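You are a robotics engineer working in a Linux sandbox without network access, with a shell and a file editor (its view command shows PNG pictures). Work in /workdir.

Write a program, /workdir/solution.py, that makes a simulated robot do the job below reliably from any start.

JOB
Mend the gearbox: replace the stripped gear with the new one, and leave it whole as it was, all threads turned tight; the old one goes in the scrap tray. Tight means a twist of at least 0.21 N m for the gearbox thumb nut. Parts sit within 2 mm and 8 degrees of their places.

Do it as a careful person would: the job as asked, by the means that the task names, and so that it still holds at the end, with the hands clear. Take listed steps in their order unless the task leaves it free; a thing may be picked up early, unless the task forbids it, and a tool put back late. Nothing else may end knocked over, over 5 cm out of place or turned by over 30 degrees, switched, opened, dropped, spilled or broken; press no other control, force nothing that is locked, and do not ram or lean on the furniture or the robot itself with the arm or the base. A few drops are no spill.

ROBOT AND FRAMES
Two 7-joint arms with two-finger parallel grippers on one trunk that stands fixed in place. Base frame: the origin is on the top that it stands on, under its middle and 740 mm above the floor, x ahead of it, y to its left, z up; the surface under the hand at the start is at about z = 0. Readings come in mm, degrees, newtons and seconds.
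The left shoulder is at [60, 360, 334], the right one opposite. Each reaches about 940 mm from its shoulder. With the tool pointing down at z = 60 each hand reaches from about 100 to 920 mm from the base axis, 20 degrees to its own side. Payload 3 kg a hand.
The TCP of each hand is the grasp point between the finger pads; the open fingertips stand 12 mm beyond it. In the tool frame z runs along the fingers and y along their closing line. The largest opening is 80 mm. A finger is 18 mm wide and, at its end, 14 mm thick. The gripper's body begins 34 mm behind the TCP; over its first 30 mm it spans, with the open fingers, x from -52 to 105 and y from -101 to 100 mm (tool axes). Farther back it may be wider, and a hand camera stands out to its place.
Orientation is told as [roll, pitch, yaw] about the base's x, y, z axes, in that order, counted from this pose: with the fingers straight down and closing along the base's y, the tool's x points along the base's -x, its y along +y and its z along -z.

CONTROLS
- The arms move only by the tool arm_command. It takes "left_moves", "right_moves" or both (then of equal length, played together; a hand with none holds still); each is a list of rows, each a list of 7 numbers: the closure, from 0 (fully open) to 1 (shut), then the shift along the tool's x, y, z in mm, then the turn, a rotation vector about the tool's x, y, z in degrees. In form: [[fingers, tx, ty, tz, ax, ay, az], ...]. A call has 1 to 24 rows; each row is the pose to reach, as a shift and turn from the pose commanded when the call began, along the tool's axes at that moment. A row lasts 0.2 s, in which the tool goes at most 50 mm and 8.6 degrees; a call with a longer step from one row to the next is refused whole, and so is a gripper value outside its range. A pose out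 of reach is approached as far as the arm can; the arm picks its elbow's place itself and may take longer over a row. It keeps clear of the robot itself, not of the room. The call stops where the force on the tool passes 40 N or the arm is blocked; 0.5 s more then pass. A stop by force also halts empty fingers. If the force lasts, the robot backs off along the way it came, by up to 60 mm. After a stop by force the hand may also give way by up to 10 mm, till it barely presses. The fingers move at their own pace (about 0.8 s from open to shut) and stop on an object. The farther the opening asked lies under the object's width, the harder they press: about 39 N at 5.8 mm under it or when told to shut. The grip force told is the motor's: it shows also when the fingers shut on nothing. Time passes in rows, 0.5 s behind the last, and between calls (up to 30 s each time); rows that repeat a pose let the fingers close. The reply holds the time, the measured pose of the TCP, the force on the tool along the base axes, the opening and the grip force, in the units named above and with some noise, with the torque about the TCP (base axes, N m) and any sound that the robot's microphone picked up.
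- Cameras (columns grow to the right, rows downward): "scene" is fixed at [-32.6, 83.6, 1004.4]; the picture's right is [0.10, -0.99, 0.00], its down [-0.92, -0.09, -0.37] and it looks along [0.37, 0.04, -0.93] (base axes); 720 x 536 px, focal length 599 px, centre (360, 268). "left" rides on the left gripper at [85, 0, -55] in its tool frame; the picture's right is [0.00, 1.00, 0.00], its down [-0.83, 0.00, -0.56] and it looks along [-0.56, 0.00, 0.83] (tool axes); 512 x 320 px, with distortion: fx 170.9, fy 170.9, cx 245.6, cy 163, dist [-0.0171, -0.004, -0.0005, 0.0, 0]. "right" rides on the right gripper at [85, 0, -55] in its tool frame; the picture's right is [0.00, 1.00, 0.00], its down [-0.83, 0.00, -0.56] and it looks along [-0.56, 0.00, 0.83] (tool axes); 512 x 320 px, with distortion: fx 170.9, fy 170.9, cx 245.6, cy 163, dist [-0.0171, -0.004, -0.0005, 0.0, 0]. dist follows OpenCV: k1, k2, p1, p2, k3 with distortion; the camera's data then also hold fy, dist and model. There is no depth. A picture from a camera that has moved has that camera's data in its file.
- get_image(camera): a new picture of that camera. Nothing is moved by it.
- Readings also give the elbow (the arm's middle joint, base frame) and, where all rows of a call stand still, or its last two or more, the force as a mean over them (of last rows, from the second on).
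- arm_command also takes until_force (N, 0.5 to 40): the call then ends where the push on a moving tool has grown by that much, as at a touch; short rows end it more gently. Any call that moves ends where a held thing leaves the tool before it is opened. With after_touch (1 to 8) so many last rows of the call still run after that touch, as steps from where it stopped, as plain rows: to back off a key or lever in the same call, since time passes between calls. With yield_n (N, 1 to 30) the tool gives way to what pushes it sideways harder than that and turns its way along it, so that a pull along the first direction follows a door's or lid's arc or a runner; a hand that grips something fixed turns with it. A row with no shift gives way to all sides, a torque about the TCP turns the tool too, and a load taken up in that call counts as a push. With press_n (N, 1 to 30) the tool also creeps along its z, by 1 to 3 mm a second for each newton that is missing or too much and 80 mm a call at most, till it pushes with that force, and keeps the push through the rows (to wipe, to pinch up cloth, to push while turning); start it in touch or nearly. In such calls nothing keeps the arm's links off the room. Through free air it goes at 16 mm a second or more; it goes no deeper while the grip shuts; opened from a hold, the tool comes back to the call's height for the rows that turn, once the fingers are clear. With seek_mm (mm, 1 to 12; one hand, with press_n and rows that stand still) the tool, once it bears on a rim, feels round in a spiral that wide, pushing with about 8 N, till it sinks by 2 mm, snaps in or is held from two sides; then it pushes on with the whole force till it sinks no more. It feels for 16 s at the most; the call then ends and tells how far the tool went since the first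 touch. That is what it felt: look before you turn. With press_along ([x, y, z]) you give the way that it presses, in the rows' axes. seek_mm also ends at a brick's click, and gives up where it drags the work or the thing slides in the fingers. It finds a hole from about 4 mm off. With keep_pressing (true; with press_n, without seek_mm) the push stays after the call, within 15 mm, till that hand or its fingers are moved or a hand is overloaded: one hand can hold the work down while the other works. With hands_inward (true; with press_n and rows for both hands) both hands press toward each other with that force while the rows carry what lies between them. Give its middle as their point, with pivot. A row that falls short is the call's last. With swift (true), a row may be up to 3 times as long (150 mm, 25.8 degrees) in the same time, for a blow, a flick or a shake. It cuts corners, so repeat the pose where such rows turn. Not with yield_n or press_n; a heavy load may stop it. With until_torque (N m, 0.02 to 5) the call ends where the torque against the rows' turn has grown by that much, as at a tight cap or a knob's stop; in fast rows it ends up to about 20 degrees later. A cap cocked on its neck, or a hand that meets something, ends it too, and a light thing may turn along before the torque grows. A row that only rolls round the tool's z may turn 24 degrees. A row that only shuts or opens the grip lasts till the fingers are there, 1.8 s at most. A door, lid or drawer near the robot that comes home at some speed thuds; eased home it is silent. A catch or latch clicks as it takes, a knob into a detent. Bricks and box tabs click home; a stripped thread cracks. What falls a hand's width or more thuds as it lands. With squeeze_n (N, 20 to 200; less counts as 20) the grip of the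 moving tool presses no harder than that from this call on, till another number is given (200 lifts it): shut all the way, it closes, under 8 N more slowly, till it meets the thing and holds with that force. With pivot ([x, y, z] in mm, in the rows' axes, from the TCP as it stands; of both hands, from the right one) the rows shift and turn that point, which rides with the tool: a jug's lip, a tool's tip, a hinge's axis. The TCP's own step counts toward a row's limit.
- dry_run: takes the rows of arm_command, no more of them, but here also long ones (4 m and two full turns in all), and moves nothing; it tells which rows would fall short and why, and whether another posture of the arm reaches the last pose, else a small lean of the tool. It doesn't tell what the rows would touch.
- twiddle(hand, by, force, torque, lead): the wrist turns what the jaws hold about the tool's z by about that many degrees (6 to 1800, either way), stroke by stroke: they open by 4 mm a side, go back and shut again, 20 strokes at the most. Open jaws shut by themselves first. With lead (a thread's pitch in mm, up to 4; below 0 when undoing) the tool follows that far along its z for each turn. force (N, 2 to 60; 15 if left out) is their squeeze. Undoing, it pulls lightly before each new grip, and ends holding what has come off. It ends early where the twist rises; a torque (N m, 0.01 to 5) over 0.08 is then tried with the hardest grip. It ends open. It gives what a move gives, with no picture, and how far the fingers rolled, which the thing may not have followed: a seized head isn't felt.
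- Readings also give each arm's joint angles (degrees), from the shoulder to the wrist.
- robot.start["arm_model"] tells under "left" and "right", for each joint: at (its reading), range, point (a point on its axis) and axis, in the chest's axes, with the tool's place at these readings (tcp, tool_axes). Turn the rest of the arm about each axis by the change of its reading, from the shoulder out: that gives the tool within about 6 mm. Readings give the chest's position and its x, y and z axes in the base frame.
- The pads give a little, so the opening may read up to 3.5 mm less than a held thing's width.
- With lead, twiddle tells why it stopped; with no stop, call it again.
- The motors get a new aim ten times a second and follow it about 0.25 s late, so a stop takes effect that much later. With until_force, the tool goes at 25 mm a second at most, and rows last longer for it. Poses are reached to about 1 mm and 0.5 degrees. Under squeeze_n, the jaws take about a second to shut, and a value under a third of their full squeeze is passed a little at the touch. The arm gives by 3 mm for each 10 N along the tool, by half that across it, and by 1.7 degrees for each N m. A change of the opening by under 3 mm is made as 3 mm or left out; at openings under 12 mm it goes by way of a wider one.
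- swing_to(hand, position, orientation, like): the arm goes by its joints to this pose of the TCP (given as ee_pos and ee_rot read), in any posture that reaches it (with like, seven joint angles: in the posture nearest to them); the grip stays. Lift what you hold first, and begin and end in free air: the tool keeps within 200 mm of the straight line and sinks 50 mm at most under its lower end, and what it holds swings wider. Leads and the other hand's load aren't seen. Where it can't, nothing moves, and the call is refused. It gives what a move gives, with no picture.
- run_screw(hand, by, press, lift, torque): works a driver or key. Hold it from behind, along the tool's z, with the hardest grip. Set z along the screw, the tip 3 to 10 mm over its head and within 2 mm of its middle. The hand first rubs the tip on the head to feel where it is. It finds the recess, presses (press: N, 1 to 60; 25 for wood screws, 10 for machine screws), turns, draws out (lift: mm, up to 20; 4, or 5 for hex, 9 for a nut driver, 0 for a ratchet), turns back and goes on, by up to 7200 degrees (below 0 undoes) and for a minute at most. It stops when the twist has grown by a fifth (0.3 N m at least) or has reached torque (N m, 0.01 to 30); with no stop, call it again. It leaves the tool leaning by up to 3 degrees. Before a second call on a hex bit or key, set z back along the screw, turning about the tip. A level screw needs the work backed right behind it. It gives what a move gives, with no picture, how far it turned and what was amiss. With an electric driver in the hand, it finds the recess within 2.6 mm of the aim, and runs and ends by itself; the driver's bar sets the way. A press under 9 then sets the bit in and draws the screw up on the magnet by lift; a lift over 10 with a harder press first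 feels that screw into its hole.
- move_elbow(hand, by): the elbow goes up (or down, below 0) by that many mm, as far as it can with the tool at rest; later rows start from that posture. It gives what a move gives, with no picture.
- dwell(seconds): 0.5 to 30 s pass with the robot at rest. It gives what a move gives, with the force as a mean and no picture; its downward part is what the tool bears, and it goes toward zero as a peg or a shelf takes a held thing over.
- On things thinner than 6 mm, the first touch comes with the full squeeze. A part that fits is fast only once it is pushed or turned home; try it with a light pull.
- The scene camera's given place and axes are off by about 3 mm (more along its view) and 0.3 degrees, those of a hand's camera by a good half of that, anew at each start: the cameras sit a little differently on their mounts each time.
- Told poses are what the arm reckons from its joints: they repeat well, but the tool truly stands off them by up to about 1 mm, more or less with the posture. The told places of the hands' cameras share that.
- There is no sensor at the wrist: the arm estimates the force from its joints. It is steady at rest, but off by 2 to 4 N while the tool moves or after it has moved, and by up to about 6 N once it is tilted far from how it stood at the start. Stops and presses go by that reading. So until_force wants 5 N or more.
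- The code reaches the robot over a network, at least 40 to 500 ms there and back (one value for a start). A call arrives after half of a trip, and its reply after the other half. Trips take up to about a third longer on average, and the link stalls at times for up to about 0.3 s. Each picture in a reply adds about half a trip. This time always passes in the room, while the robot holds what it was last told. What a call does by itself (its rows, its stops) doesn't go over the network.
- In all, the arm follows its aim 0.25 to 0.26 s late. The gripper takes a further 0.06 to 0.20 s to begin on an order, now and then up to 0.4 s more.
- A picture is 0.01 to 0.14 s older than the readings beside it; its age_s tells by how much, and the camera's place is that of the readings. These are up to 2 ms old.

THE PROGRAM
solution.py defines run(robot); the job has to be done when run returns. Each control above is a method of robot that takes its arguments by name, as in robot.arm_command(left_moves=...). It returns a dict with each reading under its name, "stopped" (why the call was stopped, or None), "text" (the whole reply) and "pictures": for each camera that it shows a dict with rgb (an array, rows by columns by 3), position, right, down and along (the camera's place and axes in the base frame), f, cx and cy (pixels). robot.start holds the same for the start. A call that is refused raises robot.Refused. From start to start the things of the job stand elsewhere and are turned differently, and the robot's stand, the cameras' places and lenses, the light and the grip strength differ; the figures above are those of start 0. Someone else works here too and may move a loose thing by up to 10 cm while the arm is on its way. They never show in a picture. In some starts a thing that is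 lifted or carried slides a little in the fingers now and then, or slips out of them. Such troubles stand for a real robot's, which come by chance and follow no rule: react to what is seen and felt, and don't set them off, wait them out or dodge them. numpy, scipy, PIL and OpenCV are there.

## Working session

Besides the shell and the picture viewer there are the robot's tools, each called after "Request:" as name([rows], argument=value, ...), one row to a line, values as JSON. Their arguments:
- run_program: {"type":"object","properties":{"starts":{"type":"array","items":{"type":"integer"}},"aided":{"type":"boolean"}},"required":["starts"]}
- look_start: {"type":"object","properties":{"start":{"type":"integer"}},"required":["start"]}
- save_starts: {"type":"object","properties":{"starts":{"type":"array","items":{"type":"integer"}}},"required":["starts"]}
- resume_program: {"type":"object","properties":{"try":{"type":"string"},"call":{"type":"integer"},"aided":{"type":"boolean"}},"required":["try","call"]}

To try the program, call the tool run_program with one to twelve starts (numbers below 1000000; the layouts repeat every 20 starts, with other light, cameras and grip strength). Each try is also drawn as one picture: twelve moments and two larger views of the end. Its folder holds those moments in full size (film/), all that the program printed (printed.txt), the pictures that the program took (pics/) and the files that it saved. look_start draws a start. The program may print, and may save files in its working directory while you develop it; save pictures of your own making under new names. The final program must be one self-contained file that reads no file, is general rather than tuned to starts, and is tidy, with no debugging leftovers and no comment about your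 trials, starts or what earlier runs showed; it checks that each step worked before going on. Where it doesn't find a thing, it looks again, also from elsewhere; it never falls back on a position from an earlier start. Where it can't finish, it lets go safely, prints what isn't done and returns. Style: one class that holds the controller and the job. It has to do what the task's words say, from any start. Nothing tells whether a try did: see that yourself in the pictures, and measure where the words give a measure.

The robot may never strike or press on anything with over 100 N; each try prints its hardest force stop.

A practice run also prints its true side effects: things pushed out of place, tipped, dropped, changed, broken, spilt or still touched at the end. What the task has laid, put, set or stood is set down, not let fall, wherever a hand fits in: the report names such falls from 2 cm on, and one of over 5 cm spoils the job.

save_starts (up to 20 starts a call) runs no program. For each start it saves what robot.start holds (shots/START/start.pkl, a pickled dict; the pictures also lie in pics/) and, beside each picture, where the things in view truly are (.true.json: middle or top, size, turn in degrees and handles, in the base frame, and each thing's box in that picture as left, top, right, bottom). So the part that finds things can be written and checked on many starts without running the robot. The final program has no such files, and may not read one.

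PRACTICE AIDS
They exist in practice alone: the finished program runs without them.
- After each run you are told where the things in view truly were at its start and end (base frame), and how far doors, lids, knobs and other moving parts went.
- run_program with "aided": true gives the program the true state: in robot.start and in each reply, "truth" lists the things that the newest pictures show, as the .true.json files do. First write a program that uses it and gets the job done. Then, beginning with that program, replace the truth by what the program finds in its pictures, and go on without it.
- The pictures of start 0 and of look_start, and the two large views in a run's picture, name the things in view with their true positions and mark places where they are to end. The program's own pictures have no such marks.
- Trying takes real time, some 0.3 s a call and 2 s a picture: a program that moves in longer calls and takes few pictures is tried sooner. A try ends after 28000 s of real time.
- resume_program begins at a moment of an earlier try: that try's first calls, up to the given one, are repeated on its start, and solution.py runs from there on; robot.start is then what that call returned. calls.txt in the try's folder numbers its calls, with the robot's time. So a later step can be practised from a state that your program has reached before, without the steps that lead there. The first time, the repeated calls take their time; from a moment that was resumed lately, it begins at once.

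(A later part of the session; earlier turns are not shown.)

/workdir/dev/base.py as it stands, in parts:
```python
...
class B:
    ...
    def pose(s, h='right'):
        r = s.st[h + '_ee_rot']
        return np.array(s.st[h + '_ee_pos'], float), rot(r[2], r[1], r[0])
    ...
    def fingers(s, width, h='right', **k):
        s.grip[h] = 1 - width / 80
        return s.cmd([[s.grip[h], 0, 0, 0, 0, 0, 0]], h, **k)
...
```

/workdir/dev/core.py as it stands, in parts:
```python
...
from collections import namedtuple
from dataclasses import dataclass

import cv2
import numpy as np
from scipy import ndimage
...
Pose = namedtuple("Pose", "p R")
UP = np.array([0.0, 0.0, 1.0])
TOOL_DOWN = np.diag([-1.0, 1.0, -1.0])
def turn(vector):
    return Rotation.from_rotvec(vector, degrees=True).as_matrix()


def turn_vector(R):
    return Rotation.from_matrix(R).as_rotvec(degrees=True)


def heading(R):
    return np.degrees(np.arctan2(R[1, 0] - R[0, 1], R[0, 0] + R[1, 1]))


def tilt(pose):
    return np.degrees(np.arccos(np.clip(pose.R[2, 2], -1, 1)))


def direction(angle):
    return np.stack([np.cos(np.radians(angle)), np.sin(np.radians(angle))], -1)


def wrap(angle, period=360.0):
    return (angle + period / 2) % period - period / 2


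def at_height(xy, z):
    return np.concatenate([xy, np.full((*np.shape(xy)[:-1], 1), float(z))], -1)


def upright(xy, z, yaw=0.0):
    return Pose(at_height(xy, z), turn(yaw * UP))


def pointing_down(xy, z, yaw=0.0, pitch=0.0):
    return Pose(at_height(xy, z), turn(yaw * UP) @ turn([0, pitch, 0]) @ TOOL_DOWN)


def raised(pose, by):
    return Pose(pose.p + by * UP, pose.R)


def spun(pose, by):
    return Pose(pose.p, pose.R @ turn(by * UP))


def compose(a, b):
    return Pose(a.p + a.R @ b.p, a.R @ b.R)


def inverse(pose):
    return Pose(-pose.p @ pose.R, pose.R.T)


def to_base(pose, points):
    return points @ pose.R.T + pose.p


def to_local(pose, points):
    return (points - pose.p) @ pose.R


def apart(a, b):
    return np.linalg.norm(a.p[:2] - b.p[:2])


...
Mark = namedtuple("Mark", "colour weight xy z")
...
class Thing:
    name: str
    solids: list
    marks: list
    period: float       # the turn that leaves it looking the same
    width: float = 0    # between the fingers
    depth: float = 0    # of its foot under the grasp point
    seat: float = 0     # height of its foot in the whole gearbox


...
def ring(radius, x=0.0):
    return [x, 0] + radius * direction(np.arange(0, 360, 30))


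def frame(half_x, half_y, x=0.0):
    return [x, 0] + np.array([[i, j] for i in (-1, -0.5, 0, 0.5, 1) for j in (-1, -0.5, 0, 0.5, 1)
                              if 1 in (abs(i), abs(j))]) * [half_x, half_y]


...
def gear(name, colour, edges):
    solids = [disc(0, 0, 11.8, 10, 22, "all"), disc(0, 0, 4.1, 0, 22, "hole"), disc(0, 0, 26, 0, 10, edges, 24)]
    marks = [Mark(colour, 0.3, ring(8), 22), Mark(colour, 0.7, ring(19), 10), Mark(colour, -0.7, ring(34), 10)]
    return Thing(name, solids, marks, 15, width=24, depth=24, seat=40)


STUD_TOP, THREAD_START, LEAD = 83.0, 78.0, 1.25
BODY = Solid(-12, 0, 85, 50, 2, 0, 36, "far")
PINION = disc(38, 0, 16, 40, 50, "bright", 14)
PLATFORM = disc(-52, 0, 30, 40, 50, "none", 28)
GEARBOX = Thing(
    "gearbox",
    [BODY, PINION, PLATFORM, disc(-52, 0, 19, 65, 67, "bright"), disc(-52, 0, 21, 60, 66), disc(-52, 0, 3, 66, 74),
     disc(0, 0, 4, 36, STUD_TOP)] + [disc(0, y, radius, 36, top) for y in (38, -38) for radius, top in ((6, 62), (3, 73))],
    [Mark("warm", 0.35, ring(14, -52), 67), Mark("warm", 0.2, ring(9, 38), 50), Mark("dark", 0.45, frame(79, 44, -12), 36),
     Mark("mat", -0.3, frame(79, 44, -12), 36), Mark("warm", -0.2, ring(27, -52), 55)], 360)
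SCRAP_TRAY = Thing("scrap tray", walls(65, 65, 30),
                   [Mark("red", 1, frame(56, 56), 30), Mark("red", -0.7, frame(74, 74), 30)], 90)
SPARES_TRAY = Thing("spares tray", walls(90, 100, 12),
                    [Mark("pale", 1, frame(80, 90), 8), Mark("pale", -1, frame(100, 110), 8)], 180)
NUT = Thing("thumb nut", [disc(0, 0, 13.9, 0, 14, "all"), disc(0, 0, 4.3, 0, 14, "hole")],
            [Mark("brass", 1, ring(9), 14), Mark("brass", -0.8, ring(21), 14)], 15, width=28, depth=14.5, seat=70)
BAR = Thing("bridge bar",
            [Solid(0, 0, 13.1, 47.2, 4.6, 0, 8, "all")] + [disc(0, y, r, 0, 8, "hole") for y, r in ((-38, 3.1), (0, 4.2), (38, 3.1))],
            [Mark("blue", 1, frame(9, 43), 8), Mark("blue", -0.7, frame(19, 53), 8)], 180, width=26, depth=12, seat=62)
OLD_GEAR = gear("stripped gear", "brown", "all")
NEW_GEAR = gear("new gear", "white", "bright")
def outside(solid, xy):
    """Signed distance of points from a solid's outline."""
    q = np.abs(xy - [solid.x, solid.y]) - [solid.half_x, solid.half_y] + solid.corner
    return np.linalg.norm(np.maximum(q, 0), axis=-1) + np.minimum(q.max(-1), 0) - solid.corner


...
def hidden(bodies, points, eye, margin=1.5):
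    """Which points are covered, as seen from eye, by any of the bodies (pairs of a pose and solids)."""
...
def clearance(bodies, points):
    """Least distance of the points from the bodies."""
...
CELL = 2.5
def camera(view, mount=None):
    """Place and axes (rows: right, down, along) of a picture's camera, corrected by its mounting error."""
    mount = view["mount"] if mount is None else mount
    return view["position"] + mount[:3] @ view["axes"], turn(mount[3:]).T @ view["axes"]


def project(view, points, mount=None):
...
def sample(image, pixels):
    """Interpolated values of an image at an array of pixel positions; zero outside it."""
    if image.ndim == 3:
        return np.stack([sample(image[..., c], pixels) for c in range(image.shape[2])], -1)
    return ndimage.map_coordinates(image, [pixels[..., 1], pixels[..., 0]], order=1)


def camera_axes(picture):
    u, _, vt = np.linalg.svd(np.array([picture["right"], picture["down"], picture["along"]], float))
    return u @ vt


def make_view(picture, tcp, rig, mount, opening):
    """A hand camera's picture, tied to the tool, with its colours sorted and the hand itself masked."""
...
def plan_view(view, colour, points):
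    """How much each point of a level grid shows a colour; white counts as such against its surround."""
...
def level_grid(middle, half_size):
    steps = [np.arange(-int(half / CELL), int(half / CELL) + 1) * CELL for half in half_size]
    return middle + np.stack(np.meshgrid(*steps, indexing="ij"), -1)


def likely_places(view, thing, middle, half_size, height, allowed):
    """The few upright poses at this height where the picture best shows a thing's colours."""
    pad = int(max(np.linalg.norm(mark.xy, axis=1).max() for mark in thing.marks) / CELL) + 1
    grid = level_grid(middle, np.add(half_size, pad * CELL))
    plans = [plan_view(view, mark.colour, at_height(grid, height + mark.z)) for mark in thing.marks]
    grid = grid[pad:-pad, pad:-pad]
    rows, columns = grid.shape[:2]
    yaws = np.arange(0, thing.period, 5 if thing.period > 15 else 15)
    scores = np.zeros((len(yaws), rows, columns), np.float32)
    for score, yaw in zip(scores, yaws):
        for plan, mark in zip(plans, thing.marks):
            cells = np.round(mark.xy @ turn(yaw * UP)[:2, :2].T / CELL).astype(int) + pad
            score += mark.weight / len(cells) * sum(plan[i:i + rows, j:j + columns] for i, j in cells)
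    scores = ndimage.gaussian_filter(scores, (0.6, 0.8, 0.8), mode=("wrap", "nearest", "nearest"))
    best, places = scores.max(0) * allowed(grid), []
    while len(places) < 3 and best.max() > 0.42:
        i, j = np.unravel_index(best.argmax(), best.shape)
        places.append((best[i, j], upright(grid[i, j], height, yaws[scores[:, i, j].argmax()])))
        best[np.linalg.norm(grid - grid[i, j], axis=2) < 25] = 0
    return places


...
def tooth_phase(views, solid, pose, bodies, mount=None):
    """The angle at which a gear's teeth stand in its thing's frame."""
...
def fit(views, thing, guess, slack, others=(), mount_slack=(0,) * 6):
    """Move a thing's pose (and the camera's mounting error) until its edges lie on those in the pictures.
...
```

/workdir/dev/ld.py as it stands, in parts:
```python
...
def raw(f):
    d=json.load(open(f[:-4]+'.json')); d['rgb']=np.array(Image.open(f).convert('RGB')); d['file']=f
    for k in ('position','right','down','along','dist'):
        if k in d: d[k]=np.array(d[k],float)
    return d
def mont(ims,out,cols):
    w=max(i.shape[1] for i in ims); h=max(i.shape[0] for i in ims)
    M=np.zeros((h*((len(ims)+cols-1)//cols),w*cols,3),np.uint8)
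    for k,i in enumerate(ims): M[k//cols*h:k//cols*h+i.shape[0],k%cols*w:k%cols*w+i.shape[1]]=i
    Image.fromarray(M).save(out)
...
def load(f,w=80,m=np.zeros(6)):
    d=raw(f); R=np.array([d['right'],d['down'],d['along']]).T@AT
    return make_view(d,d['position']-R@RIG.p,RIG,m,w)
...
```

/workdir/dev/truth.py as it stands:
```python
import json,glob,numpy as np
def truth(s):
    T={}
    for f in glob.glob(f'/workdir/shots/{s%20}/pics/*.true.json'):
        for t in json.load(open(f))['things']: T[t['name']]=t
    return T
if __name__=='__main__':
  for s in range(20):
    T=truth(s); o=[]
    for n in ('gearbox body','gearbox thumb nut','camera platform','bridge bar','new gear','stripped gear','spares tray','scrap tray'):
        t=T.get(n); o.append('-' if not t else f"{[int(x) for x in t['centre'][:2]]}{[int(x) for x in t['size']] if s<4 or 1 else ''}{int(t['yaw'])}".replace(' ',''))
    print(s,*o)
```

View /tmp/m.png

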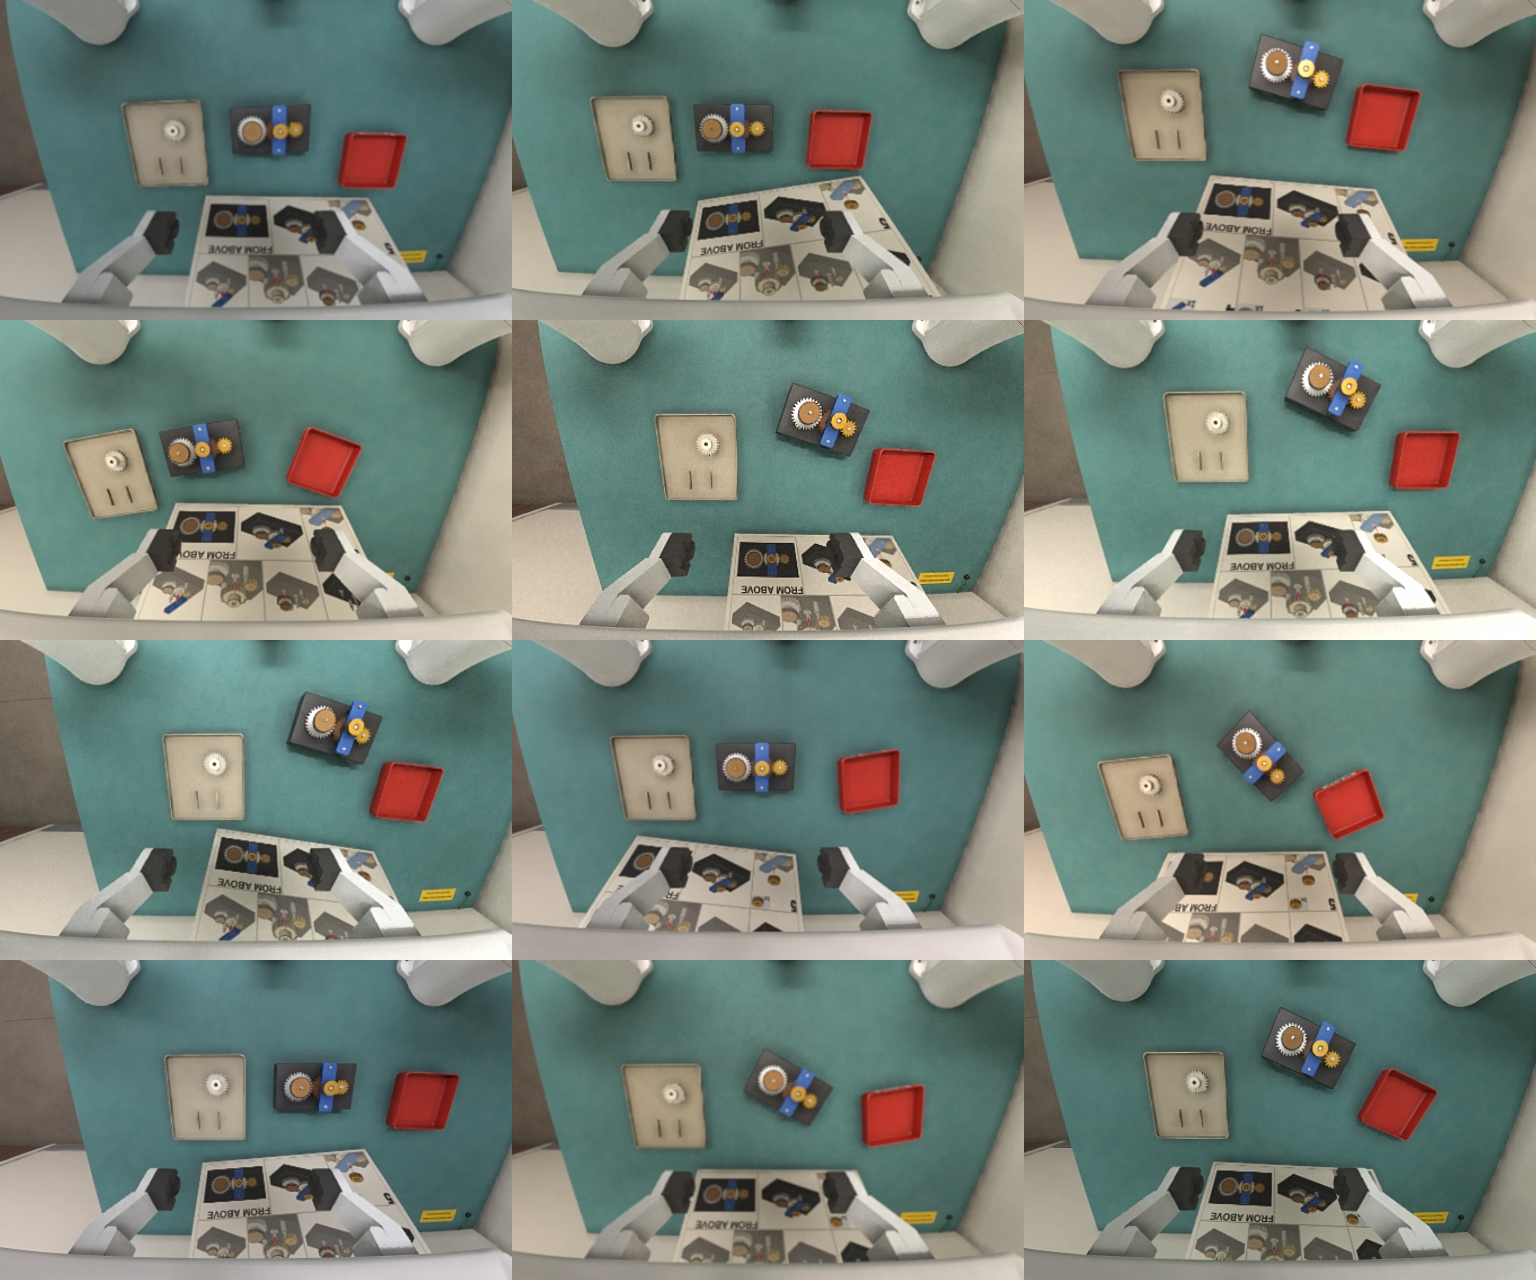

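```bash
cd /workdir/dev; python - <<'E'
import re
s=open('core.py').read()
s=s.replace('''     Mark("mat", -0.3, frame(79, 44, -12), 36), Mark("warm", -0.2, ring(27, -52), 55)], 360)''','''     Mark("mat", -0.3, frame(79, 44, -12), 36), Mark("warm", -0.2, ring(27, -52), 55),
     Mark("pale", -0.4, frame(100, 65, -12), 20)], 360)''')
open('core.py','w').write(s)
E
cat > job.py <<'E'


# ---------------------------------------------------------------- the controller and the job

SIDES = {"left": 1, "right": -1}
SHOULDER = np.array([60.0, 360.0])
TRAVEL_HEIGHT, SURVEY_HEIGHT = 120.0, 330.0
AREA = np.array([330.0, 0.0]), np.array([260.0, 560.0])
SURVEY_POINTS = [(350, -50), (350, 120), (400, -130), (300, 20)]
PALM = at_height(level_grid([26, 0], (80, 102))[::3, ::3].reshape(-1, 2), -34)
STROKE, TIGHT, TIGHT_ENOUGH = 180, 0.36, 0.27


class Mishap(Exception):
    """A step has gone wrong, and may be tried again."""


class GearboxMender:
    """Works with one arm at a time, while the other waits high up."""

    def __init__(self, robot):
        self.robot, self.readings = robot, robot.start
        self.rigs, self.mounts, self.openings = {}, {}, {}
        for self.hand in SIDES:
            picture, tool = robot.start["pictures"][self.hand], self.tool()
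            self.rigs[self.hand] = Pose(to_local(tool, np.array(picture["position"])), camera_axes(picture) @ tool.R)
            self.openings[self.hand] = 80.0
        self.places = {}
        self.held = self.grasp = None
        self.free_mat = self.room = None
        self.views = []

    # ------------------------------------------------------------ moving

    def reading(self, name):
        return self.readings[f"{self.hand}_{name}"]

    def tool(self):
        R = Rotation.from_euler("xyz", self.reading("ee_rot"), degrees=True).as_matrix()
        return Pose(np.array(self.reading("ee_pos"), float), R @ TOOL_DOWN)

    def command(self, rows, **options):
        """Play rows of opening, shift and turn; tells why they were stopped, if they were."""
        moves = [[1 - opening / 80, *map(float, motion)] for opening, *motion in rows]
        try:
            self.readings = self.robot.arm_command(**{f"{self.hand}_moves": moves}, **options)
        except self.robot.Refused as refusal:
            raise Mishap(f"a move was refused: {refusal}") from refusal
        self.openings[self.hand] = rows[-1][0]
        if self.held:
            part = self.held
            self.places[part] = compose(self.tool(), self.grasp)
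            if self.reading("gripper_width") < part.width - 7:
                self.held = None
                raise Mishap(f"the {part.name} has slipped out of the fingers")
        return self.readings["stopped"]

    def roll(self, angles, **options):
        """Turn about the tool's axis through these angles, clockwise as seen from above."""
        return self.command([(self.openings[self.hand], 0, 0, 0, 0, 0, angle) for angle in angles], **options)

    def set_fingers(self, opening):
        self.command([(opening, 0, 0, 0, 0, 0, 0)])

    def follow(self, waypoints, step=40, **options):
        """Go in straight lines through the waypoints; tells why the arm was stopped, if it was."""
        start = last = self.tool()
        path = []
        for goal in waypoints:
            shift, swing = goal.p - last.p, turn_vector(last.R.T @ goal.R)
            count = int(max(np.linalg.norm(shift) / step, np.linalg.norm(swing) / 8)) + 1
            path += [Pose(last.p + shift * k / count, last.R @ turn(swing * k / count)) for k in range(1, count + 1)]
            last = goal
        while path:
            leg, path = path[:22], path[22:]
            steps = [compose(inverse(start), pose) for pose in leg]
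            if stopped := self.command([(self.openings[self.hand], *p, *turn_vector(R)) for p, R in steps], **options):
                return stopped
            start = leg[-1]
        return None

    def feel(self, rise, step=1.5, force=7):
        """Go straight up or down; tells whether something was met on the way."""
        return bool(self.follow([raised(self.tool(), rise)], step, until_force=force))

    def miss(self, goal):
        error = compose(inverse(self.tool()), goal)
        return max(np.linalg.norm(error.p), np.linalg.norm(turn_vector(error.R)))

    def settle(self, goal):
        for _ in range(4):
            if self.miss(goal) < 0.3:
                return
            self.follow([goal], 10)
        if self.miss(goal) > 1.5:
            raise Mishap("the hand cannot be set in place")

    def from_shoulder(self, xy, hand=None):
        return xy[..., :2] - SHOULDER * [1, SIDES[hand or self.hand]]

    def reach_margin(self, xy, hand=None):
        """How far points lie inside the ring that an arm works well in."""
        radius = np.linalg.norm(self.from_shoulder(xy, hand), axis=-1)
        return np.minimum(radius - 325, 810 - radius)

    def easy_yaw(self, xy):
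        """The tool's yaw at a point with the wrist in the middle of its range."""
        x, y = self.from_shoulder(xy)
        return np.degrees(np.arctan2(y, x)) - 12 * SIDES[self.hand]

    def wrist_turn(self, pose):
        return wrap(heading(pose.R @ TOOL_DOWN) - self.easy_yaw(pose.p))

    def travel(self, goal):
        """Go up, across above all things, and down to a pose."""
        start = self.tool()
        level = np.clip(max(start.p[2], goal.p[2]), TRAVEL_HEIGHT, SURVEY_HEIGHT)
        up, over = (raised(pose, max(level - pose.p[2], 0)) for pose in (start, goal))
        waypoints = [over]
        if apart(start, goal) > 60 or abs(self.wrist_turn(start) - self.wrist_turn(goal)) > 120:
            middle = (up.p + over.p) / 2
            outward = self.from_shoulder(middle)
            xy = middle[:2] + outward * max(330 / np.linalg.norm(outward) - 1, 0)
            yaw = self.easy_yaw(xy) + (self.wrist_turn(start) + self.wrist_turn(goal)) / 2
            waypoints.insert(0, pointing_down(xy, middle[2], yaw))
        if up.p[2] > start.p[2] + 3:
            waypoints[:0] = [up, up]
        if over.p[2] > goal.p[2]:
            waypoints += [over, goal]
        if self.follow(waypoints) or self.miss(goal) > 8:
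            raise Mishap("the hand did not get where it was sent")

    def rest(self):
        """Take the arm out of the other's way."""
        self.travel(pointing_down([430, 340 * SIDES[self.hand]], 620))

    def use(self, hand):
        if hand != self.hand:
            self.rest()
            self.hand, self.views = hand, []

    def best_hand(self, *poses):
        """The hand that reaches all these poses best; the one at work if it reaches them at all."""
        margins = {hand: min(self.reach_margin(pose.p, hand) for pose in poses) for hand in SIDES}
        hand = self.hand if margins[self.hand] >= 0 else max(margins, key=margins.get)
        return hand, margins[hand]

    def roomiest(self, poses, opening, part=None):
        """Of these tool poses, the one that leaves most room for fingers, palm and wrist."""
        bodies = self.bodies(part)
        tips = np.array([[x, side * (opening / 2 + y), 12] for x in (-9, -3, 3, 9) for y in (0, 7, 14) for side in (1, -1)])

        def merit(pose):
            palm = to_base(pose, PALM)
            palm_gap = min(clearance(bodies, palm), self.on_map(self.room, palm).min() - 10)
            wrist_margin = 97 - abs(self.wrist_turn(pose))
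            return (12 * min(clearance(bodies, to_base(pose, tips)), 6) + 4 * min(palm_gap, 15)
                    + 5 * min(wrist_margin, 0) + min(wrist_margin, 30) + 0.05 * wrist_margin)

        return max(poses, key=merit)

    # ------------------------------------------------------------ looking

    def look(self):
        picture = self.robot.get_image(camera=self.hand)["pictures"][self.hand]
        return make_view(picture, self.tool().p, self.rigs[self.hand], self.mounts.get(self.hand, np.zeros(6)),
                         self.reading("gripper_width") + 5)

    def bodies(self, but=None):
        return [(pose, thing.solids) for thing, pose in self.places.items() if thing is not but]

    def on_map(self, layer, points):
        return sample(layer, (points[..., :2] - level_grid(*AREA)[0, 0])[..., ::-1] / CELL)

    def on_stud(self, thing):
        return apart(self.places[thing], self.places[GEARBOX]) < 3

    def seat(self, part, height=None):
        return compose(self.places[GEARBOX], upright([0, 0], part.seat if height is None else height))

    def note_gearbox(self, pose):
        """Take a new pose of the gearbox, which carries along what is on its stud."""
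        motion = compose(pose, inverse(self.places[GEARBOX]))
        for thing in [thing for thing in self.places if thing is not self.held and self.on_stud(thing)]:
            self.places[thing] = compose(motion, self.places[thing])

    def survey(self, wanted=None):
        """Find the gearbox, the trays and the free mat from high above, and the part that is wanted."""
        for xy in SURVEY_POINTS:
            self.travel(pointing_down(np.array(xy) * [1, -SIDES[self.hand]], SURVEY_HEIGHT, pitch=20))
            view = self.look()
            found = {thing: likely_places(view, thing, *AREA, 0) for thing in (GEARBOX, SCRAP_TRAY, SPARES_TRAY)}
            found = {thing: places[0][1] for thing, places in found.items() if places and places[0][0] > 0.55}
            if GEARBOX not in found or SCRAP_TRAY not in found:
                continue
            gearbox = fit([view], GEARBOX, found.pop(GEARBOX), (4, 4, 0, 0, 0, 4), self.bodies(GEARBOX)).pose
            self.places.setdefault(GEARBOX, gearbox)
            self.note_gearbox(gearbox)
            self.places.update(found)
            self.map_table(view)
            if wanted is None:
                return
            if place := self.search(view, wanted, *AREA, least_quality=0.3):
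                self.places[wanted] = place
                return
        raise Mishap(f"the {wanted.name if wanted else 'gearbox or the scrap tray'} is not to be seen")

    def map_table(self, view):
        """Note how far each point of the table is from anything on the mat, and from the tall things round it."""
        points = at_height(level_grid(*AREA), 0)
        bare = ndimage.median_filter(plan_view(view, "mat", points), 3) > 0.5
        patches, _ = ndimage.label(~bare & ~hidden(self.bodies(), points, camera(view)[0], 14))
        at_border = np.concatenate([patches[0], patches[-1], patches[:, 0], patches[:, -1]])
        self.free_mat = CELL * ndimage.distance_transform_edt(bare)
        self.room = CELL * ndimage.distance_transform_edt(~np.isin(patches, at_border[at_border > 0]))

    def search(self, view, part, middle, half_size, least_quality=0.6):
        """Where a picture shows a part lying, on the table or on the gearbox; None if nowhere."""
        gearbox, fits = self.places[GEARBOX], []
        for height in (2, 38, 52, 68):
            def allowed(xy):
                over_gearbox = outside(BODY, to_local(gearbox, at_height(xy, 0))[..., :2]) < 0
                return (self.on_map(self.room, xy) > 15) & (over_gearbox == (height > 2))

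            for score, guess in likely_places(view, part, middle, half_size, height, allowed):
                found = fit([view], part, guess, (3, 3, 2, 2, 2, 4 if part is BAR else 0), self.bodies(part))
                fits.append((score + found.quality, found))
        fits = [(merit, found.pose) for merit, found in fits if found.quality >= least_quality]
        return max(fits, key=lambda entry: entry[0])[1] if fits else None

    def search_stud(self, view, part):
        """At which height a picture shows a part on the stud; None if it is not there."""
        slack = (0.3, 0.3, 3, 1, 1, 2 if part is BAR else 0)
        fits = [fit([view], part, self.seat(part, height), slack, self.bodies(part))
                for height in np.arange(part.seat, STUD_TOP + 2, 5)]
        fits = [found for found in fits if found.quality > 0.6 and colour_score(view, part, found.pose) > 0.3]
        return max(fits, key=lambda found: found.quality).pose if fits else None

    def viewpoint(self, place, swing=0):
        yaw = self.easy_yaw(place.p) + swing
        poses = [pointing_down(place.p[:2] + 25 * direction(yaw + more), TRAVEL_HEIGHT, yaw + more)
                 for more in (0, 20, -20, 40, -40, 60, -60)]
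        return next((pose for pose in poses if self.on_map(self.room, to_base(pose, PALM)).min() > 0), poses[0])

    def measure_gearbox(self, view):
        """Measure the gearbox anew from close by; tells whether it still stands where it stood."""
        last = self.places[GEARBOX]
        found = fit([view], GEARBOX, last, (3, 3, 0, 0, 0, 3), self.bodies(GEARBOX))
        if found.quality < 0.6:
            self.survey()
            return False
        self.note_gearbox(found.pose)
        return True

    def calibrate(self):
        """Learn how the hand's camera sits on its mount, from three views of the gearbox."""
        gearbox, views = self.places[GEARBOX], []
        for swing in (75, 0, -75):
            yaw = self.easy_yaw(gearbox.p) + swing
            self.travel(pointing_down(gearbox.p[:2] + 35 * direction(yaw), TRAVEL_HEIGHT, yaw))
            views.append(self.look())
        for _ in range(2):
            gearbox, quality, mount = fit(views, GEARBOX, gearbox, (5, 5, 1, 0, 0, 4), self.bodies(GEARBOX),
                                          (2, 2, 2, 0.3, 0.3, 0.3))
        if quality < 0.6:
            self.survey()
            raise Mishap("the gearbox is not where it was")
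        self.mounts[self.hand] = mount
        self.note_gearbox(gearbox)

    def locate(self, part, onward):
        """Find a part from above, with the hand that is to take it on to the pose onward."""
        if part not in self.places:
            self.survey(part)
        for swing in (0, 0, 50, -50, 0):
            last = self.places[part]
            hand, margin = self.best_hand(last, onward)
            self.use(hand if margin >= 0 else self.best_hand(last)[0])
            if self.hand not in self.mounts and self.reach_margin(self.places[GEARBOX].p) >= 0:
                self.calibrate()
            self.travel(self.viewpoint(self.places[part], swing))
            view = self.look()
            near_gearbox = apart(self.places[part], self.places[GEARBOX]) < 100
            if near_gearbox and not self.measure_gearbox(view):
                continue
            last = self.places[part]
            place = (near_gearbox and self.search_stud(view, part)) or self.search(view, part, last.p[:2], (150, 150))
            if place:
                self.places[part], self.views = place, [view]
                if apart(place, last) < 25:
                    return
            elif swing:
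                self.survey(part)
        raise Mishap(f"the {part.name} was not found")

    def measure_grasp(self, view):
        """See how the held part lies in the fingers."""
        part, tool = self.held, view["tool"]
        slack = (2, 2, 2, 2, 2, 0.3 if part is BAR else 0)
        best = None
        for aside, down, pitch in SLIDES:
            guess = compose(tool, compose(Pose(np.array([aside, 0, down]), turn([0, pitch, 0])), self.grasp))
            found = fit([view], part, guess, slack)
            if best is None or found.quality > best.quality + 0.05:
                best = found
            if best.quality > 0.85:
                break
        if best.quality < 0.6:
            raise Mishap(f"the {part.name} is not seen well in the fingers")
        return compose(inverse(tool), best.pose)
E
```

```text
(no output)
```

```bash
cd /workdir/dev; python - <<'E'
s=open('core.py').read()
s=s.replace('''    width: float = 0    # between the fingers
''','''    width: float = 0    # between the fingers
    play: float = 0     # by which they open beyond that on the gearbox
''')
s=s.replace("width=24, depth=24","width=24, play=7, depth=24").replace("width=28, depth=14.5","width=28, play=8, depth=14.5").replace("width=26, depth=12,","width=26, play=4.5, depth=12,")
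s=s.replace("def likely_places(view, thing, middle, half_size, height, allowed):","def likely_places(view, thing, middle, half_size, height=0, allowed=lambda xy: True):")
s=s.replace("from dataclasses import dataclass\n","from dataclasses import dataclass\nfrom functools import partial\nfrom itertools import product\n")
open('core.py','w').write(s)
j=open('job.py').read()
j=j[:j.index('    def measure_grasp')]
j=j.replace("STROKE, TIGHT, TIGHT_ENOUGH = 180, 0.36, 0.27\n",'''GRIP_AXES = np.array([[0.0, 1, 0], [1, 0, 0], [0, 0, -1]])  # of a held part, in the tool's frame
APPROACH = Pose(-25 * UP, np.eye(3))
SHUT, LIGHT_GRIP = 0, NUT.width - 2
TIGHT, TIGHT_ENOUGH = 0.36, 0.27  # N m
ATTEMPTS = 10
''')
j=j.replace('''    def feel(self, rise, step=1.5, force=7):
        """Go straight up or down; tells whether something was met on the way."""
        return bool(self.follow([raised(self.tool(), rise)], step, until_force=force))
''','''    def feel(self, shift, step=1.5, force=7):
        """Go slowly by a shift in the base frame; tells whether something was met on the way."""
        tool = self.tool()
        return bool(self.follow([Pose(tool.p + shift, tool.R)], step, until_force=force))
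''')
j=j.replace("likely_places(view, thing, *AREA, 0)","likely_places(view, thing, *AREA)")
a=j.index('    def search_stud'); b=j.index('    def viewpoint')
j=j[:a]+'''    def search_stud(self, view, part):
        """Where a picture shows a part on the stud; None if it is not there."""
        slack = (0.3, 0.3, 3, 1, 1, 2 if part is BAR else 0)
        found = best_fit(fit([view], part, self.seat(part, height), slack, self.bodies(part))
                         for height in np.arange(part.seat, STUD_TOP + 2, 6))
        if found.quality < 0.6:
            return None
        local = compose(inverse(self.places[GEARBOX]), found.pose)
        return spun(self.seat(part, max(local.p[2], part.seat)), heading(local.R))

'''+j[b:]
j+='''    def measure_grasp(self, view):
        """See how the held part lies in the fingers, where it may have slid or tipped."""
        part, tool = self.held, view["tool"]
        slides = (Pose(np.array([aside, 0, down]), turn([0, pitch, 0]))
                  for pitch, aside, down in product((0, 12, -12), (0, 4, -4), (0, 4, 8)))
        found = best_fit(fit([view], part, compose(tool, compose(slide, self.grasp)), (0.2, 2, 2, 3, 0.1, 0.1))
                         for slide in slides)
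        if found.quality < 0.6:
            raise Mishap(f"the {part.name} does not lie well in the fingers")
        seen = compose(inverse(tool), found.pose)
        shifted = np.abs(seen.p - self.grasp.p) > 0.8
        tipped = np.linalg.norm(turn_vector(self.grasp.R.T @ seen.R)) > 2.5
        self.grasp = Pose(np.where(shifted | tipped, seen.p, self.grasp.p), seen.R if tipped else self.grasp.R)
        self.places[part] = compose(self.tool(), self.grasp)

    def meshing_turn(self, view):
        """The turn at which the middle gear's teeth fall between those of both its neighbours."""
        total = 0j
        for neighbour in (PINION, PLATFORM):
            phase = tooth_phase([view], neighbour, self.places[GEARBOX], self.bodies())
            total += np.exp(1j * np.radians(180 - phase * neighbour.teeth))
        return np.degrees(np.angle(total)) / 24

    # ------------------------------------------------------------ taking and putting

    def grips(self, part, place, grasp=None):
        """The tool poses that hold a part at a place, one for each turn that leaves it looking the same."""
        grasp = grasp or Pose(part.depth * UP, GRIP_AXES)
        return [compose(spun(place, yaw), inverse(grasp)) for yaw in np.arange(0, 360, part.period)]

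    def nearest(self, poses):
        tool = self.tool()
        return max(poses, key=lambda pose: np.trace(pose.R.T @ tool.R))

    def reach_for(self, part):
        """Set the open fingers round a part, after a last look at it from close by."""
        on_stud = self.on_stud(part)
        opening = part.width + (part.play if on_stud else 14)
        self.set_fingers(opening)
        self.travel(compose(self.roomiest(self.grips(part, self.places[part]), opening, part), APPROACH))
        view = self.look()
        if on_stud:
            if not self.measure_gearbox(view):
                raise Mishap("the gearbox has been moved")
        else:
            place, quality, _ = fit([*self.views, view], part, self.places[part], (3, 3, 5, 4, 4, 3 if part is BAR else 0),
                                    self.bodies(part))
            if quality < 0.65:
                raise Mishap(f"the {part.name} is no longer where it was")
            self.places[part] = place if tilt(place) > 5 else upright(place.p[:2], max(place.p[2], 0), heading(place.R))
        grip = self.nearest(self.grips(part, self.places[part]))
        self.settle(compose(grip, APPROACH))
        self.feel(grip.R @ -APPROACH.p, step=2.5, force=8)
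        if self.tool().p[2] > grip.p[2] + 3.5:
            raise Mishap(f"the fingers met something beside the {part.name}")

    def pick(self, part):
        self.reach_for(part)
        if part is NUT and self.on_stud(part):
            self.run_nut(-1)
        self.set_fingers(SHUT)
        if abs(self.reading("gripper_width") - part.width + 1) > 2.5:
            raise Mishap(f"the fingers did not close well on the {part.name}")
        along, _, depth = to_local(self.tool(), self.places[part].p)
        self.held, self.grasp = part, Pose(np.array([along, 0, depth]), GRIP_AXES)
        self.lift()

    def lift(self):
        """Draw the held part straight up, off the stud or off the table."""
        part = self.held
        rise = STUD_TOP + 6 - self.places[part].p[2] if self.on_stud(part) else 15
        if self.feel(rise * UP, step=3, force=12):
            self.release()
            raise Mishap(f"the {part.name} is stuck")

    def release(self):
        part, self.held = self.held, None
        self.set_fingers(part.width + part.play)

    def set_down(self, xy, floor):
        part = self.held
        poses = [compose(upright(xy, floor, yaw), inverse(self.grasp)) for yaw in range(0, 360, 15)]
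        goal = self.roomiest(poses, part.width + part.play, part)
        self.travel(raised(goal, TRAVEL_HEIGHT - goal.p[2]))
        if not self.feel((goal.p[2] + 14 - TRAVEL_HEIGHT) * UP, step=5, force=10):
            self.feel(-20 * UP)
        if self.tool().p[2] > goal.p[2] + 13:
            self.survey()
            raise Mishap(f"something is in the way where the {part.name} was to lie")
        self.release()

    def park(self, onward=GEARBOX):
        """Set the held part down on free mat, in reach of the hand that is to take it onward."""
        grid, gearbox = level_grid(*AREA), self.places[GEARBOX]
        from_gearbox = outside(BODY, to_local(gearbox, at_height(grid, 0))[..., :2])
        margins = [self.free_mat - (60 if self.held is BAR else 40), self.room - 120, from_gearbox - 90]
        margins += [self.reach_margin(grid, hand) - 20 for hand in (self.hand, self.best_hand(self.places[onward])[0])]
        margins += [np.linalg.norm(grid - place.p[:2], axis=2) - 100
                    for thing, place in self.places.items() if thing is not self.held]
        merit = np.min(margins, axis=0).clip(None, 10) - 0.03 * from_gearbox
        self.set_down(grid[np.unravel_index(merit.argmax(), merit.shape)], 0)

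    def scrap(self):
        for _ in range(4):
            last = self.places[SCRAP_TRAY]
            self.travel(self.viewpoint(last))
            found = likely_places(self.look(), SCRAP_TRAY, last.p[:2], (130, 130))
            if not found or found[0][0] < 0.6:
                self.survey()
                continue
            tray = self.places[SCRAP_TRAY] = found[0][1]
            if apart(tray, last) < 25:
                return self.set_down(tray.p[:2], TRAY_FLOOR)
        raise Mishap("the scrap tray was not found")

    def fit_on(self):
        """Slide the held part down the stud to its seat; the nut is then run down its thread."""
        part = self.held
        seated = self.roomiest(self.grips(part, self.seat(part), self.grasp), part.width + part.play, part)
        self.travel(raised(seated, STUD_TOP + 13 - part.seat))
        view = self.look()
        if not self.measure_gearbox(view):
            raise Mishap("the gearbox has been moved")
        self.measure_grasp(view)
        above = spun(self.seat(part, STUD_TOP + 5), self.meshing_turn(view) if part is NEW_GEAR else 0)
        self.settle(self.nearest(self.grips(part, above, self.grasp)))

        end = THREAD_START if part is NUT else part.seat
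        for attempt in range(1, 6):
            self.feel((end - 4 - self.places[part].p[2]) * UP)
            foot = self.places[part].p[2]
            if foot < end + 2.5:
                break
            if foot < PINION.top + 4:
                self.roll(attempt * np.array([1.5, 3, 1.5, 0, -1.5, -3, -1.5, 0]), press_n=5)
            else:
                self.roll([0, 0], press_n=7, seek_mm=2 + attempt)
        else:
            self.lift()
            raise Mishap(f"the {part.name} does not go down the stud")
        if part is NUT:
            self.roll(np.linspace(0, 90 + self.wrist_turn(self.tool()), 10), press_n=4)
        self.release()
        if part is NUT:
            self.run_nut(1)

    # ------------------------------------------------------------ the nut

    def turn_back(self, wrist_turn, foot):
        """Open the fingers, turn the wrist back and set them level with the nut."""
        opening = NUT.width + NUT.play
        tool = self.tool()
        back, sink = self.wrist_turn(tool) - wrist_turn, tool.p[2] - foot - NUT.depth
        rows = [(opening, 0, 0, 0, 0, 0, angle) for angle in np.linspace(0, back, int(abs(back) / 23) + 2)]
        if self.command(rows + [(opening, 0, 0, sink, 0, 0, back)]):
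            raise Mishap("the fingers met something beside the thumb nut")

    def run_nut(self, way):
        """Turn the nut by half turns until it is seen at an end of its thread: down for way 1, off for way -1."""
        end, grip = (NUT.seat, LIGHT_GRIP) if way > 0 else (THREAD_START, SHUT)
        for _ in range(3):
            start = self.places[NUT].p[2]
            for stroke in range(int(abs(end - start) / (LEAD / 2)) + 2):
                foot = np.clip(start - way * stroke * LEAD / 2, NUT.seat, THREAD_START)
                self.turn_back(way * 90, foot)
                catching = dict(press_n=4) if way > 0 and foot > THREAD_START - LEAD else {}
                if self.command([(grip, 0, 0, 0, 0, 0, angle) for angle in np.linspace(0, way * 180, 9)], **catching):
                    raise Mishap("the thumb nut does not turn")
            self.turn_back(0, end)
            view = self.look()
            if not self.measure_gearbox(view) or not (place := self.search_stud(view, NUT)):
                break
            self.places[NUT] = place
            if abs(place.p[2] - end) < 0.8:
                return
        raise Mishap("the thumb nut has not got to the end of its thread")

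    def twist(self):
        """Turn on by a little and read the torque against that."""
        self.roll([3])
        return self.reading("ft_torque")[2]

    def tighten(self):
        self.locate(NUT, self.places[GEARBOX])
        if not self.is_seated(NUT):
            self.bring(NUT, GEARBOX, self.is_seated, self.fit_on)
            return False
        self.reach_for(NUT)
        self.turn_back(45, NUT.seat)
        idle = np.mean([self.twist() for _ in range(6)])
        self.set_fingers(SHUT)
        twists, peak = [self.twist() for _ in range(3)], 0
        while len(twists) < 24 and peak < TIGHT:
            twists.append(self.twist())
            peak = max(peak, np.mean(twists[-4:]) - idle)
        self.set_fingers(NUT.width + NUT.play)
        return peak >= TIGHT_ENOUGH

    # ------------------------------------------------------------ the job

    def is_aside(self, part):
        return outside(BODY, to_local(self.places[GEARBOX], self.places[part].p)[:2]) > 0

    def is_scrapped(self, part):
        x, y, z = to_local(self.places[SCRAP_TRAY], self.places[part].p)
        return max(abs(x), abs(y)) < 48 and z < 15

    def is_seated(self, part):
        return self.on_stud(part) and self.places[part].p[2] < self.seat(part).p[2] + 1.3

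    def bring(self, part, onward, arrived, deliver):
        """Tells whether a part is seen to have arrived; if it has not, takes it there or to the other hand."""
        self.locate(part, self.places[onward])
        if arrived(part):
            return True
        self.pick(part)
        if self.best_hand(self.places[onward])[0] == self.hand:
            deliver()
        else:
            self.park(onward)
        return False

    def find_things(self):
        self.hand = "left"
        self.use("right")
        self.survey(NEW_GEAR)
        self.places.update({part: self.seat(part) for part in (NUT, BAR, OLD_GEAR)})
        return True

    def free_hand(self):
        if self.held:
            self.park()
        elif self.openings[self.hand] < NUT.width:
            self.set_fingers(NUT.width + NUT.play)

    def attempt(self, step):
        """Repeat a step until it tells that it is done."""
        for _ in range(ATTEMPTS):
            try:
                self.free_hand()
                if step():
                    return True
            except Mishap as mishap:
                print(f"Trying again: {mishap}.")
        return False

    def stand_clear(self):
        self.rest()
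        return True

    def mend(self):
        steps = {
            "find the gearbox, the new gear and the scrap tray": self.find_things,
            "take off the thumb nut": partial(self.bring, NUT, GEARBOX, self.is_aside, self.park),
            "take off the bridge bar": partial(self.bring, BAR, GEARBOX, self.is_aside, self.park),
            "scrap the stripped gear": partial(self.bring, OLD_GEAR, SCRAP_TRAY, self.is_scrapped, self.scrap),
            "fit the new gear": partial(self.bring, NEW_GEAR, GEARBOX, self.is_seated, self.fit_on),
            "put the bridge bar back": partial(self.bring, BAR, GEARBOX, self.is_seated, self.fit_on),
            "put the thumb nut back": partial(self.bring, NUT, GEARBOX, self.is_seated, self.fit_on),
            "tighten the thumb nut": self.tighten,
        }
        to_do = list(steps)
        while to_do and self.attempt(steps[to_do[0]]):
            to_do.pop(0)
        if not self.attempt(self.stand_clear):
            to_do.append("take the hand clear")
        print(f"Not done: {'; '.join(to_do)}." if to_do else "The gearbox is mended.")


def run(robot):
    GearboxMender(robot).mend()
'''
open('job.py','w').write(j)
s=open('core.py').read()
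s=s.replace("STUD_TOP, THREAD_START, LEAD = 83.0, 78.0, 1.25","STUD_TOP, THREAD_START, LEAD, TRAY_FLOOR = 83.0, 78.0, 1.25, 4.0")
s+='''

def best_fit(fits):
    """The best of a series of fits, which is cut short at a plainly good one."""
    best = next(fits)
    while best.quality < 0.85 and (other := next(fits, None)):
        best = other if other.quality > best.quality + 0.03 else best
    return best
'''
open('core.py','w').write(s)
E
cat > dbg.py <<'E'


# ---- development only
import time as _time
np.set_printoptions(precision=1, suppress=True, linewidth=220)
_log = open('log.txt', 'w')
def _L(*a):
    print(*a, file=_log, flush=True)
def _P(p):
    return 'None' if p is None else f"{np.round(p.p,1)} yaw {heading(p.R):.1f} tilt {tilt(p):.1f}"
_fit = fit
def fit(views, thing, guess, slack, others=(), mount_slack=(0,) * 6):
    r = _fit(views, thing, guess, slack, others, mount_slack)
    _L('      fit', thing.name, len(views), 'q %.2f' % r.quality, _P(r.pose), '| from', _P(guess), *([np.round(r.mount, 2).tolist()] if max(mount_slack) else []))
    return r
class Dev(GearboxMender):
    n = 0
    def command(self, rows, **o):
        try:
            return super().command(rows, **o)
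        finally:
            self.n += 1; t = self.tool()
            _L(f"   #{self.n} t{self.readings['t']:.0f} {self.hand[0]} n{len(rows)}", o or '', t.p, self.reading('ee_rot'), 'F', self.reading('contact_force'), 'Tz', self.reading('ft_torque')[2], 'w', self.reading('gripper_width'), 'g', self.reading('grasp_force'), self.readings['stopped'] or '',
               *[l for l in self.readings['text'].split('\n') if not l.startswith(('left', 'right', 'chest', 't:', 'stopped')) and 'mean' not in l and 'stops so' not in l])
    def look(self):
        v = super().look(); self.n += 1
        _L(f'   #{self.n} look', self.hand, 'w', self.reading('gripper_width'), 'tcp', v['tool'].p.tolist())
        return v
def _wrap(name):
    f = getattr(GearboxMender, name)
    def g(self, *a, **k):
        _L('>', name, *[getattr(x, 'name', '') for x in a if isinstance(x, Thing)])
        try: r = f(self, *a, **k)
        except Mishap as m:
            if name in ('bring', 'tighten', 'find_things'): _L('!! MISHAP', m); print('   at call', self.n)
            raise
        if name in ('locate',): _L('   =', _P(self.places[a[0]]))
        if name in ('measure_grasp', 'pick'): _L('   grasp', self.grasp.p, turn_vector(GRIP_AXES.T @ self.grasp.R))
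        if name in ('meshing_turn', 'tighten'): _L('   =', r)
        return r
    setattr(Dev, name, g)
for _n in 'survey calibrate locate measure_grasp meshing_turn reach_for pick lift release set_down park scrap fit_on run_nut tighten bring use find_things'.split(): _wrap(_n)
def run(robot):
    d = Dev(robot); d.mend(); print('t', d.readings['t'], 'calls', d.n, 'cpu %.0f' % _time.process_time())
E
cat > mk.sh <<'E'
#!/bin/bash
cd /workdir/dev; cat core.py job.py > full.py
if [ "$1" = final ]; then cp full.py ../solution.py; else cat full.py dbg.py > ../solution.py; fi
python -m pyflakes full.py 2>/dev/null; python -c "import full"
E
chmod +x mk.sh; ./mk.sh
cat > t11.py <<'E'
import ld, glob, time, pickle
from full import *
import full
from truth import truth
np.set_printoptions(precision=1,suppress=True,linewidth=200)
ims=[]
for s in (1,2,3,4,8,9,11,12,13,16,17,18):
    T=truth(s); f=[f for f in sorted(glob.glob(f'/workdir/runs/011_start{s}/pics/0[0-9][0-9]_[lr]*.png'))[2:] if ld.raw(f)['position'][2]>380][0]
    v=ld.load(f)
    class R: start=pickle.load(open(f'/workdir/shots/{s}/start.pkl','rb'))
    g=GearboxMender(R); g.travel=lambda p:None; g.look=lambda:v
    t=time.time(); g.survey(NEW_GEAR); t=time.time()-t
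    g.places.update({p:g.seat(p) for p in (NUT,BAR,OLD_GEAR)})
    spots=[]
    def sd(xy,fl): g.places[g.held]=upright(xy,0); spots.append(xy)
    g.set_down=sd
    for p in (NUT,BAR,NEW_GEAR):
        if p is NEW_GEAR: keep=g.places[p]; g.hand='left'
        g.held=p; g.park()
    g.places[NEW_GEAR]=keep
    print(s,'gbx',g.places[GEARBOX].p[:2]-T['gearbox thumb nut']['centre'][:2],'gear',g.places[NEW_GEAR].p-T['new gear']['centre']+[0,0,11] if 'new gear' in T else g.places[NEW_GEAR].p,'%.1fs'%t,*spots, R.start['left_ee_pos'],R.start['right_ee_pos'])
    im=v['rgb'].copy(); G=level_grid(*AREA)
    for p in ld.project(v,at_height(G[(g.room>0)&(g.room<4)],0)): cv2.circle(im,tuple(p.astype(int)),0,(255,0,255),-1)
    for xy,c in zip(spots,((255,255,0),(0,0,255),(255,255,255))): cv2.circle(im,tuple(ld.project(v,at_height(xy,0)).astype(int)),6,c,-1)
    ims.append(im)
ld.mont(ims,'/tmp/m.png',3)
E
python t11.py
```

```text
1 gbx [-3.1  0.9] gear [  0.2 175.3  64.3] 1.9s [160.  -17.5] [215.  177.5] [ 175. -130.] [564.2, 287.8, 272.2] [646.3, -210.2, 352.4]
2 gbx [-2.5 -0.6] gear [  3.3 177.7  64.4] 1.7s [152.5 -10. ] [190.  95.] [ 152.5 -120. ] [484.9, 16.3, 331.8] [448.7, -375.2, 350.1]Traceback (most recent call last):
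  File "/workdir/dev/t11.py", line 12, in <module>
    t=time.time(); g.survey(NEW_GEAR); t=time.time()-t
                   ~~~~~~~~^^^^^^^^^^
  File "/workdir/dev/full.py", line 611, in survey
    raise Mishap(f"the {wanted.name if wanted else 'gearbox or the scrap tray'} is not to be seen")
full.Mishap: the new gear is not to be seen
```

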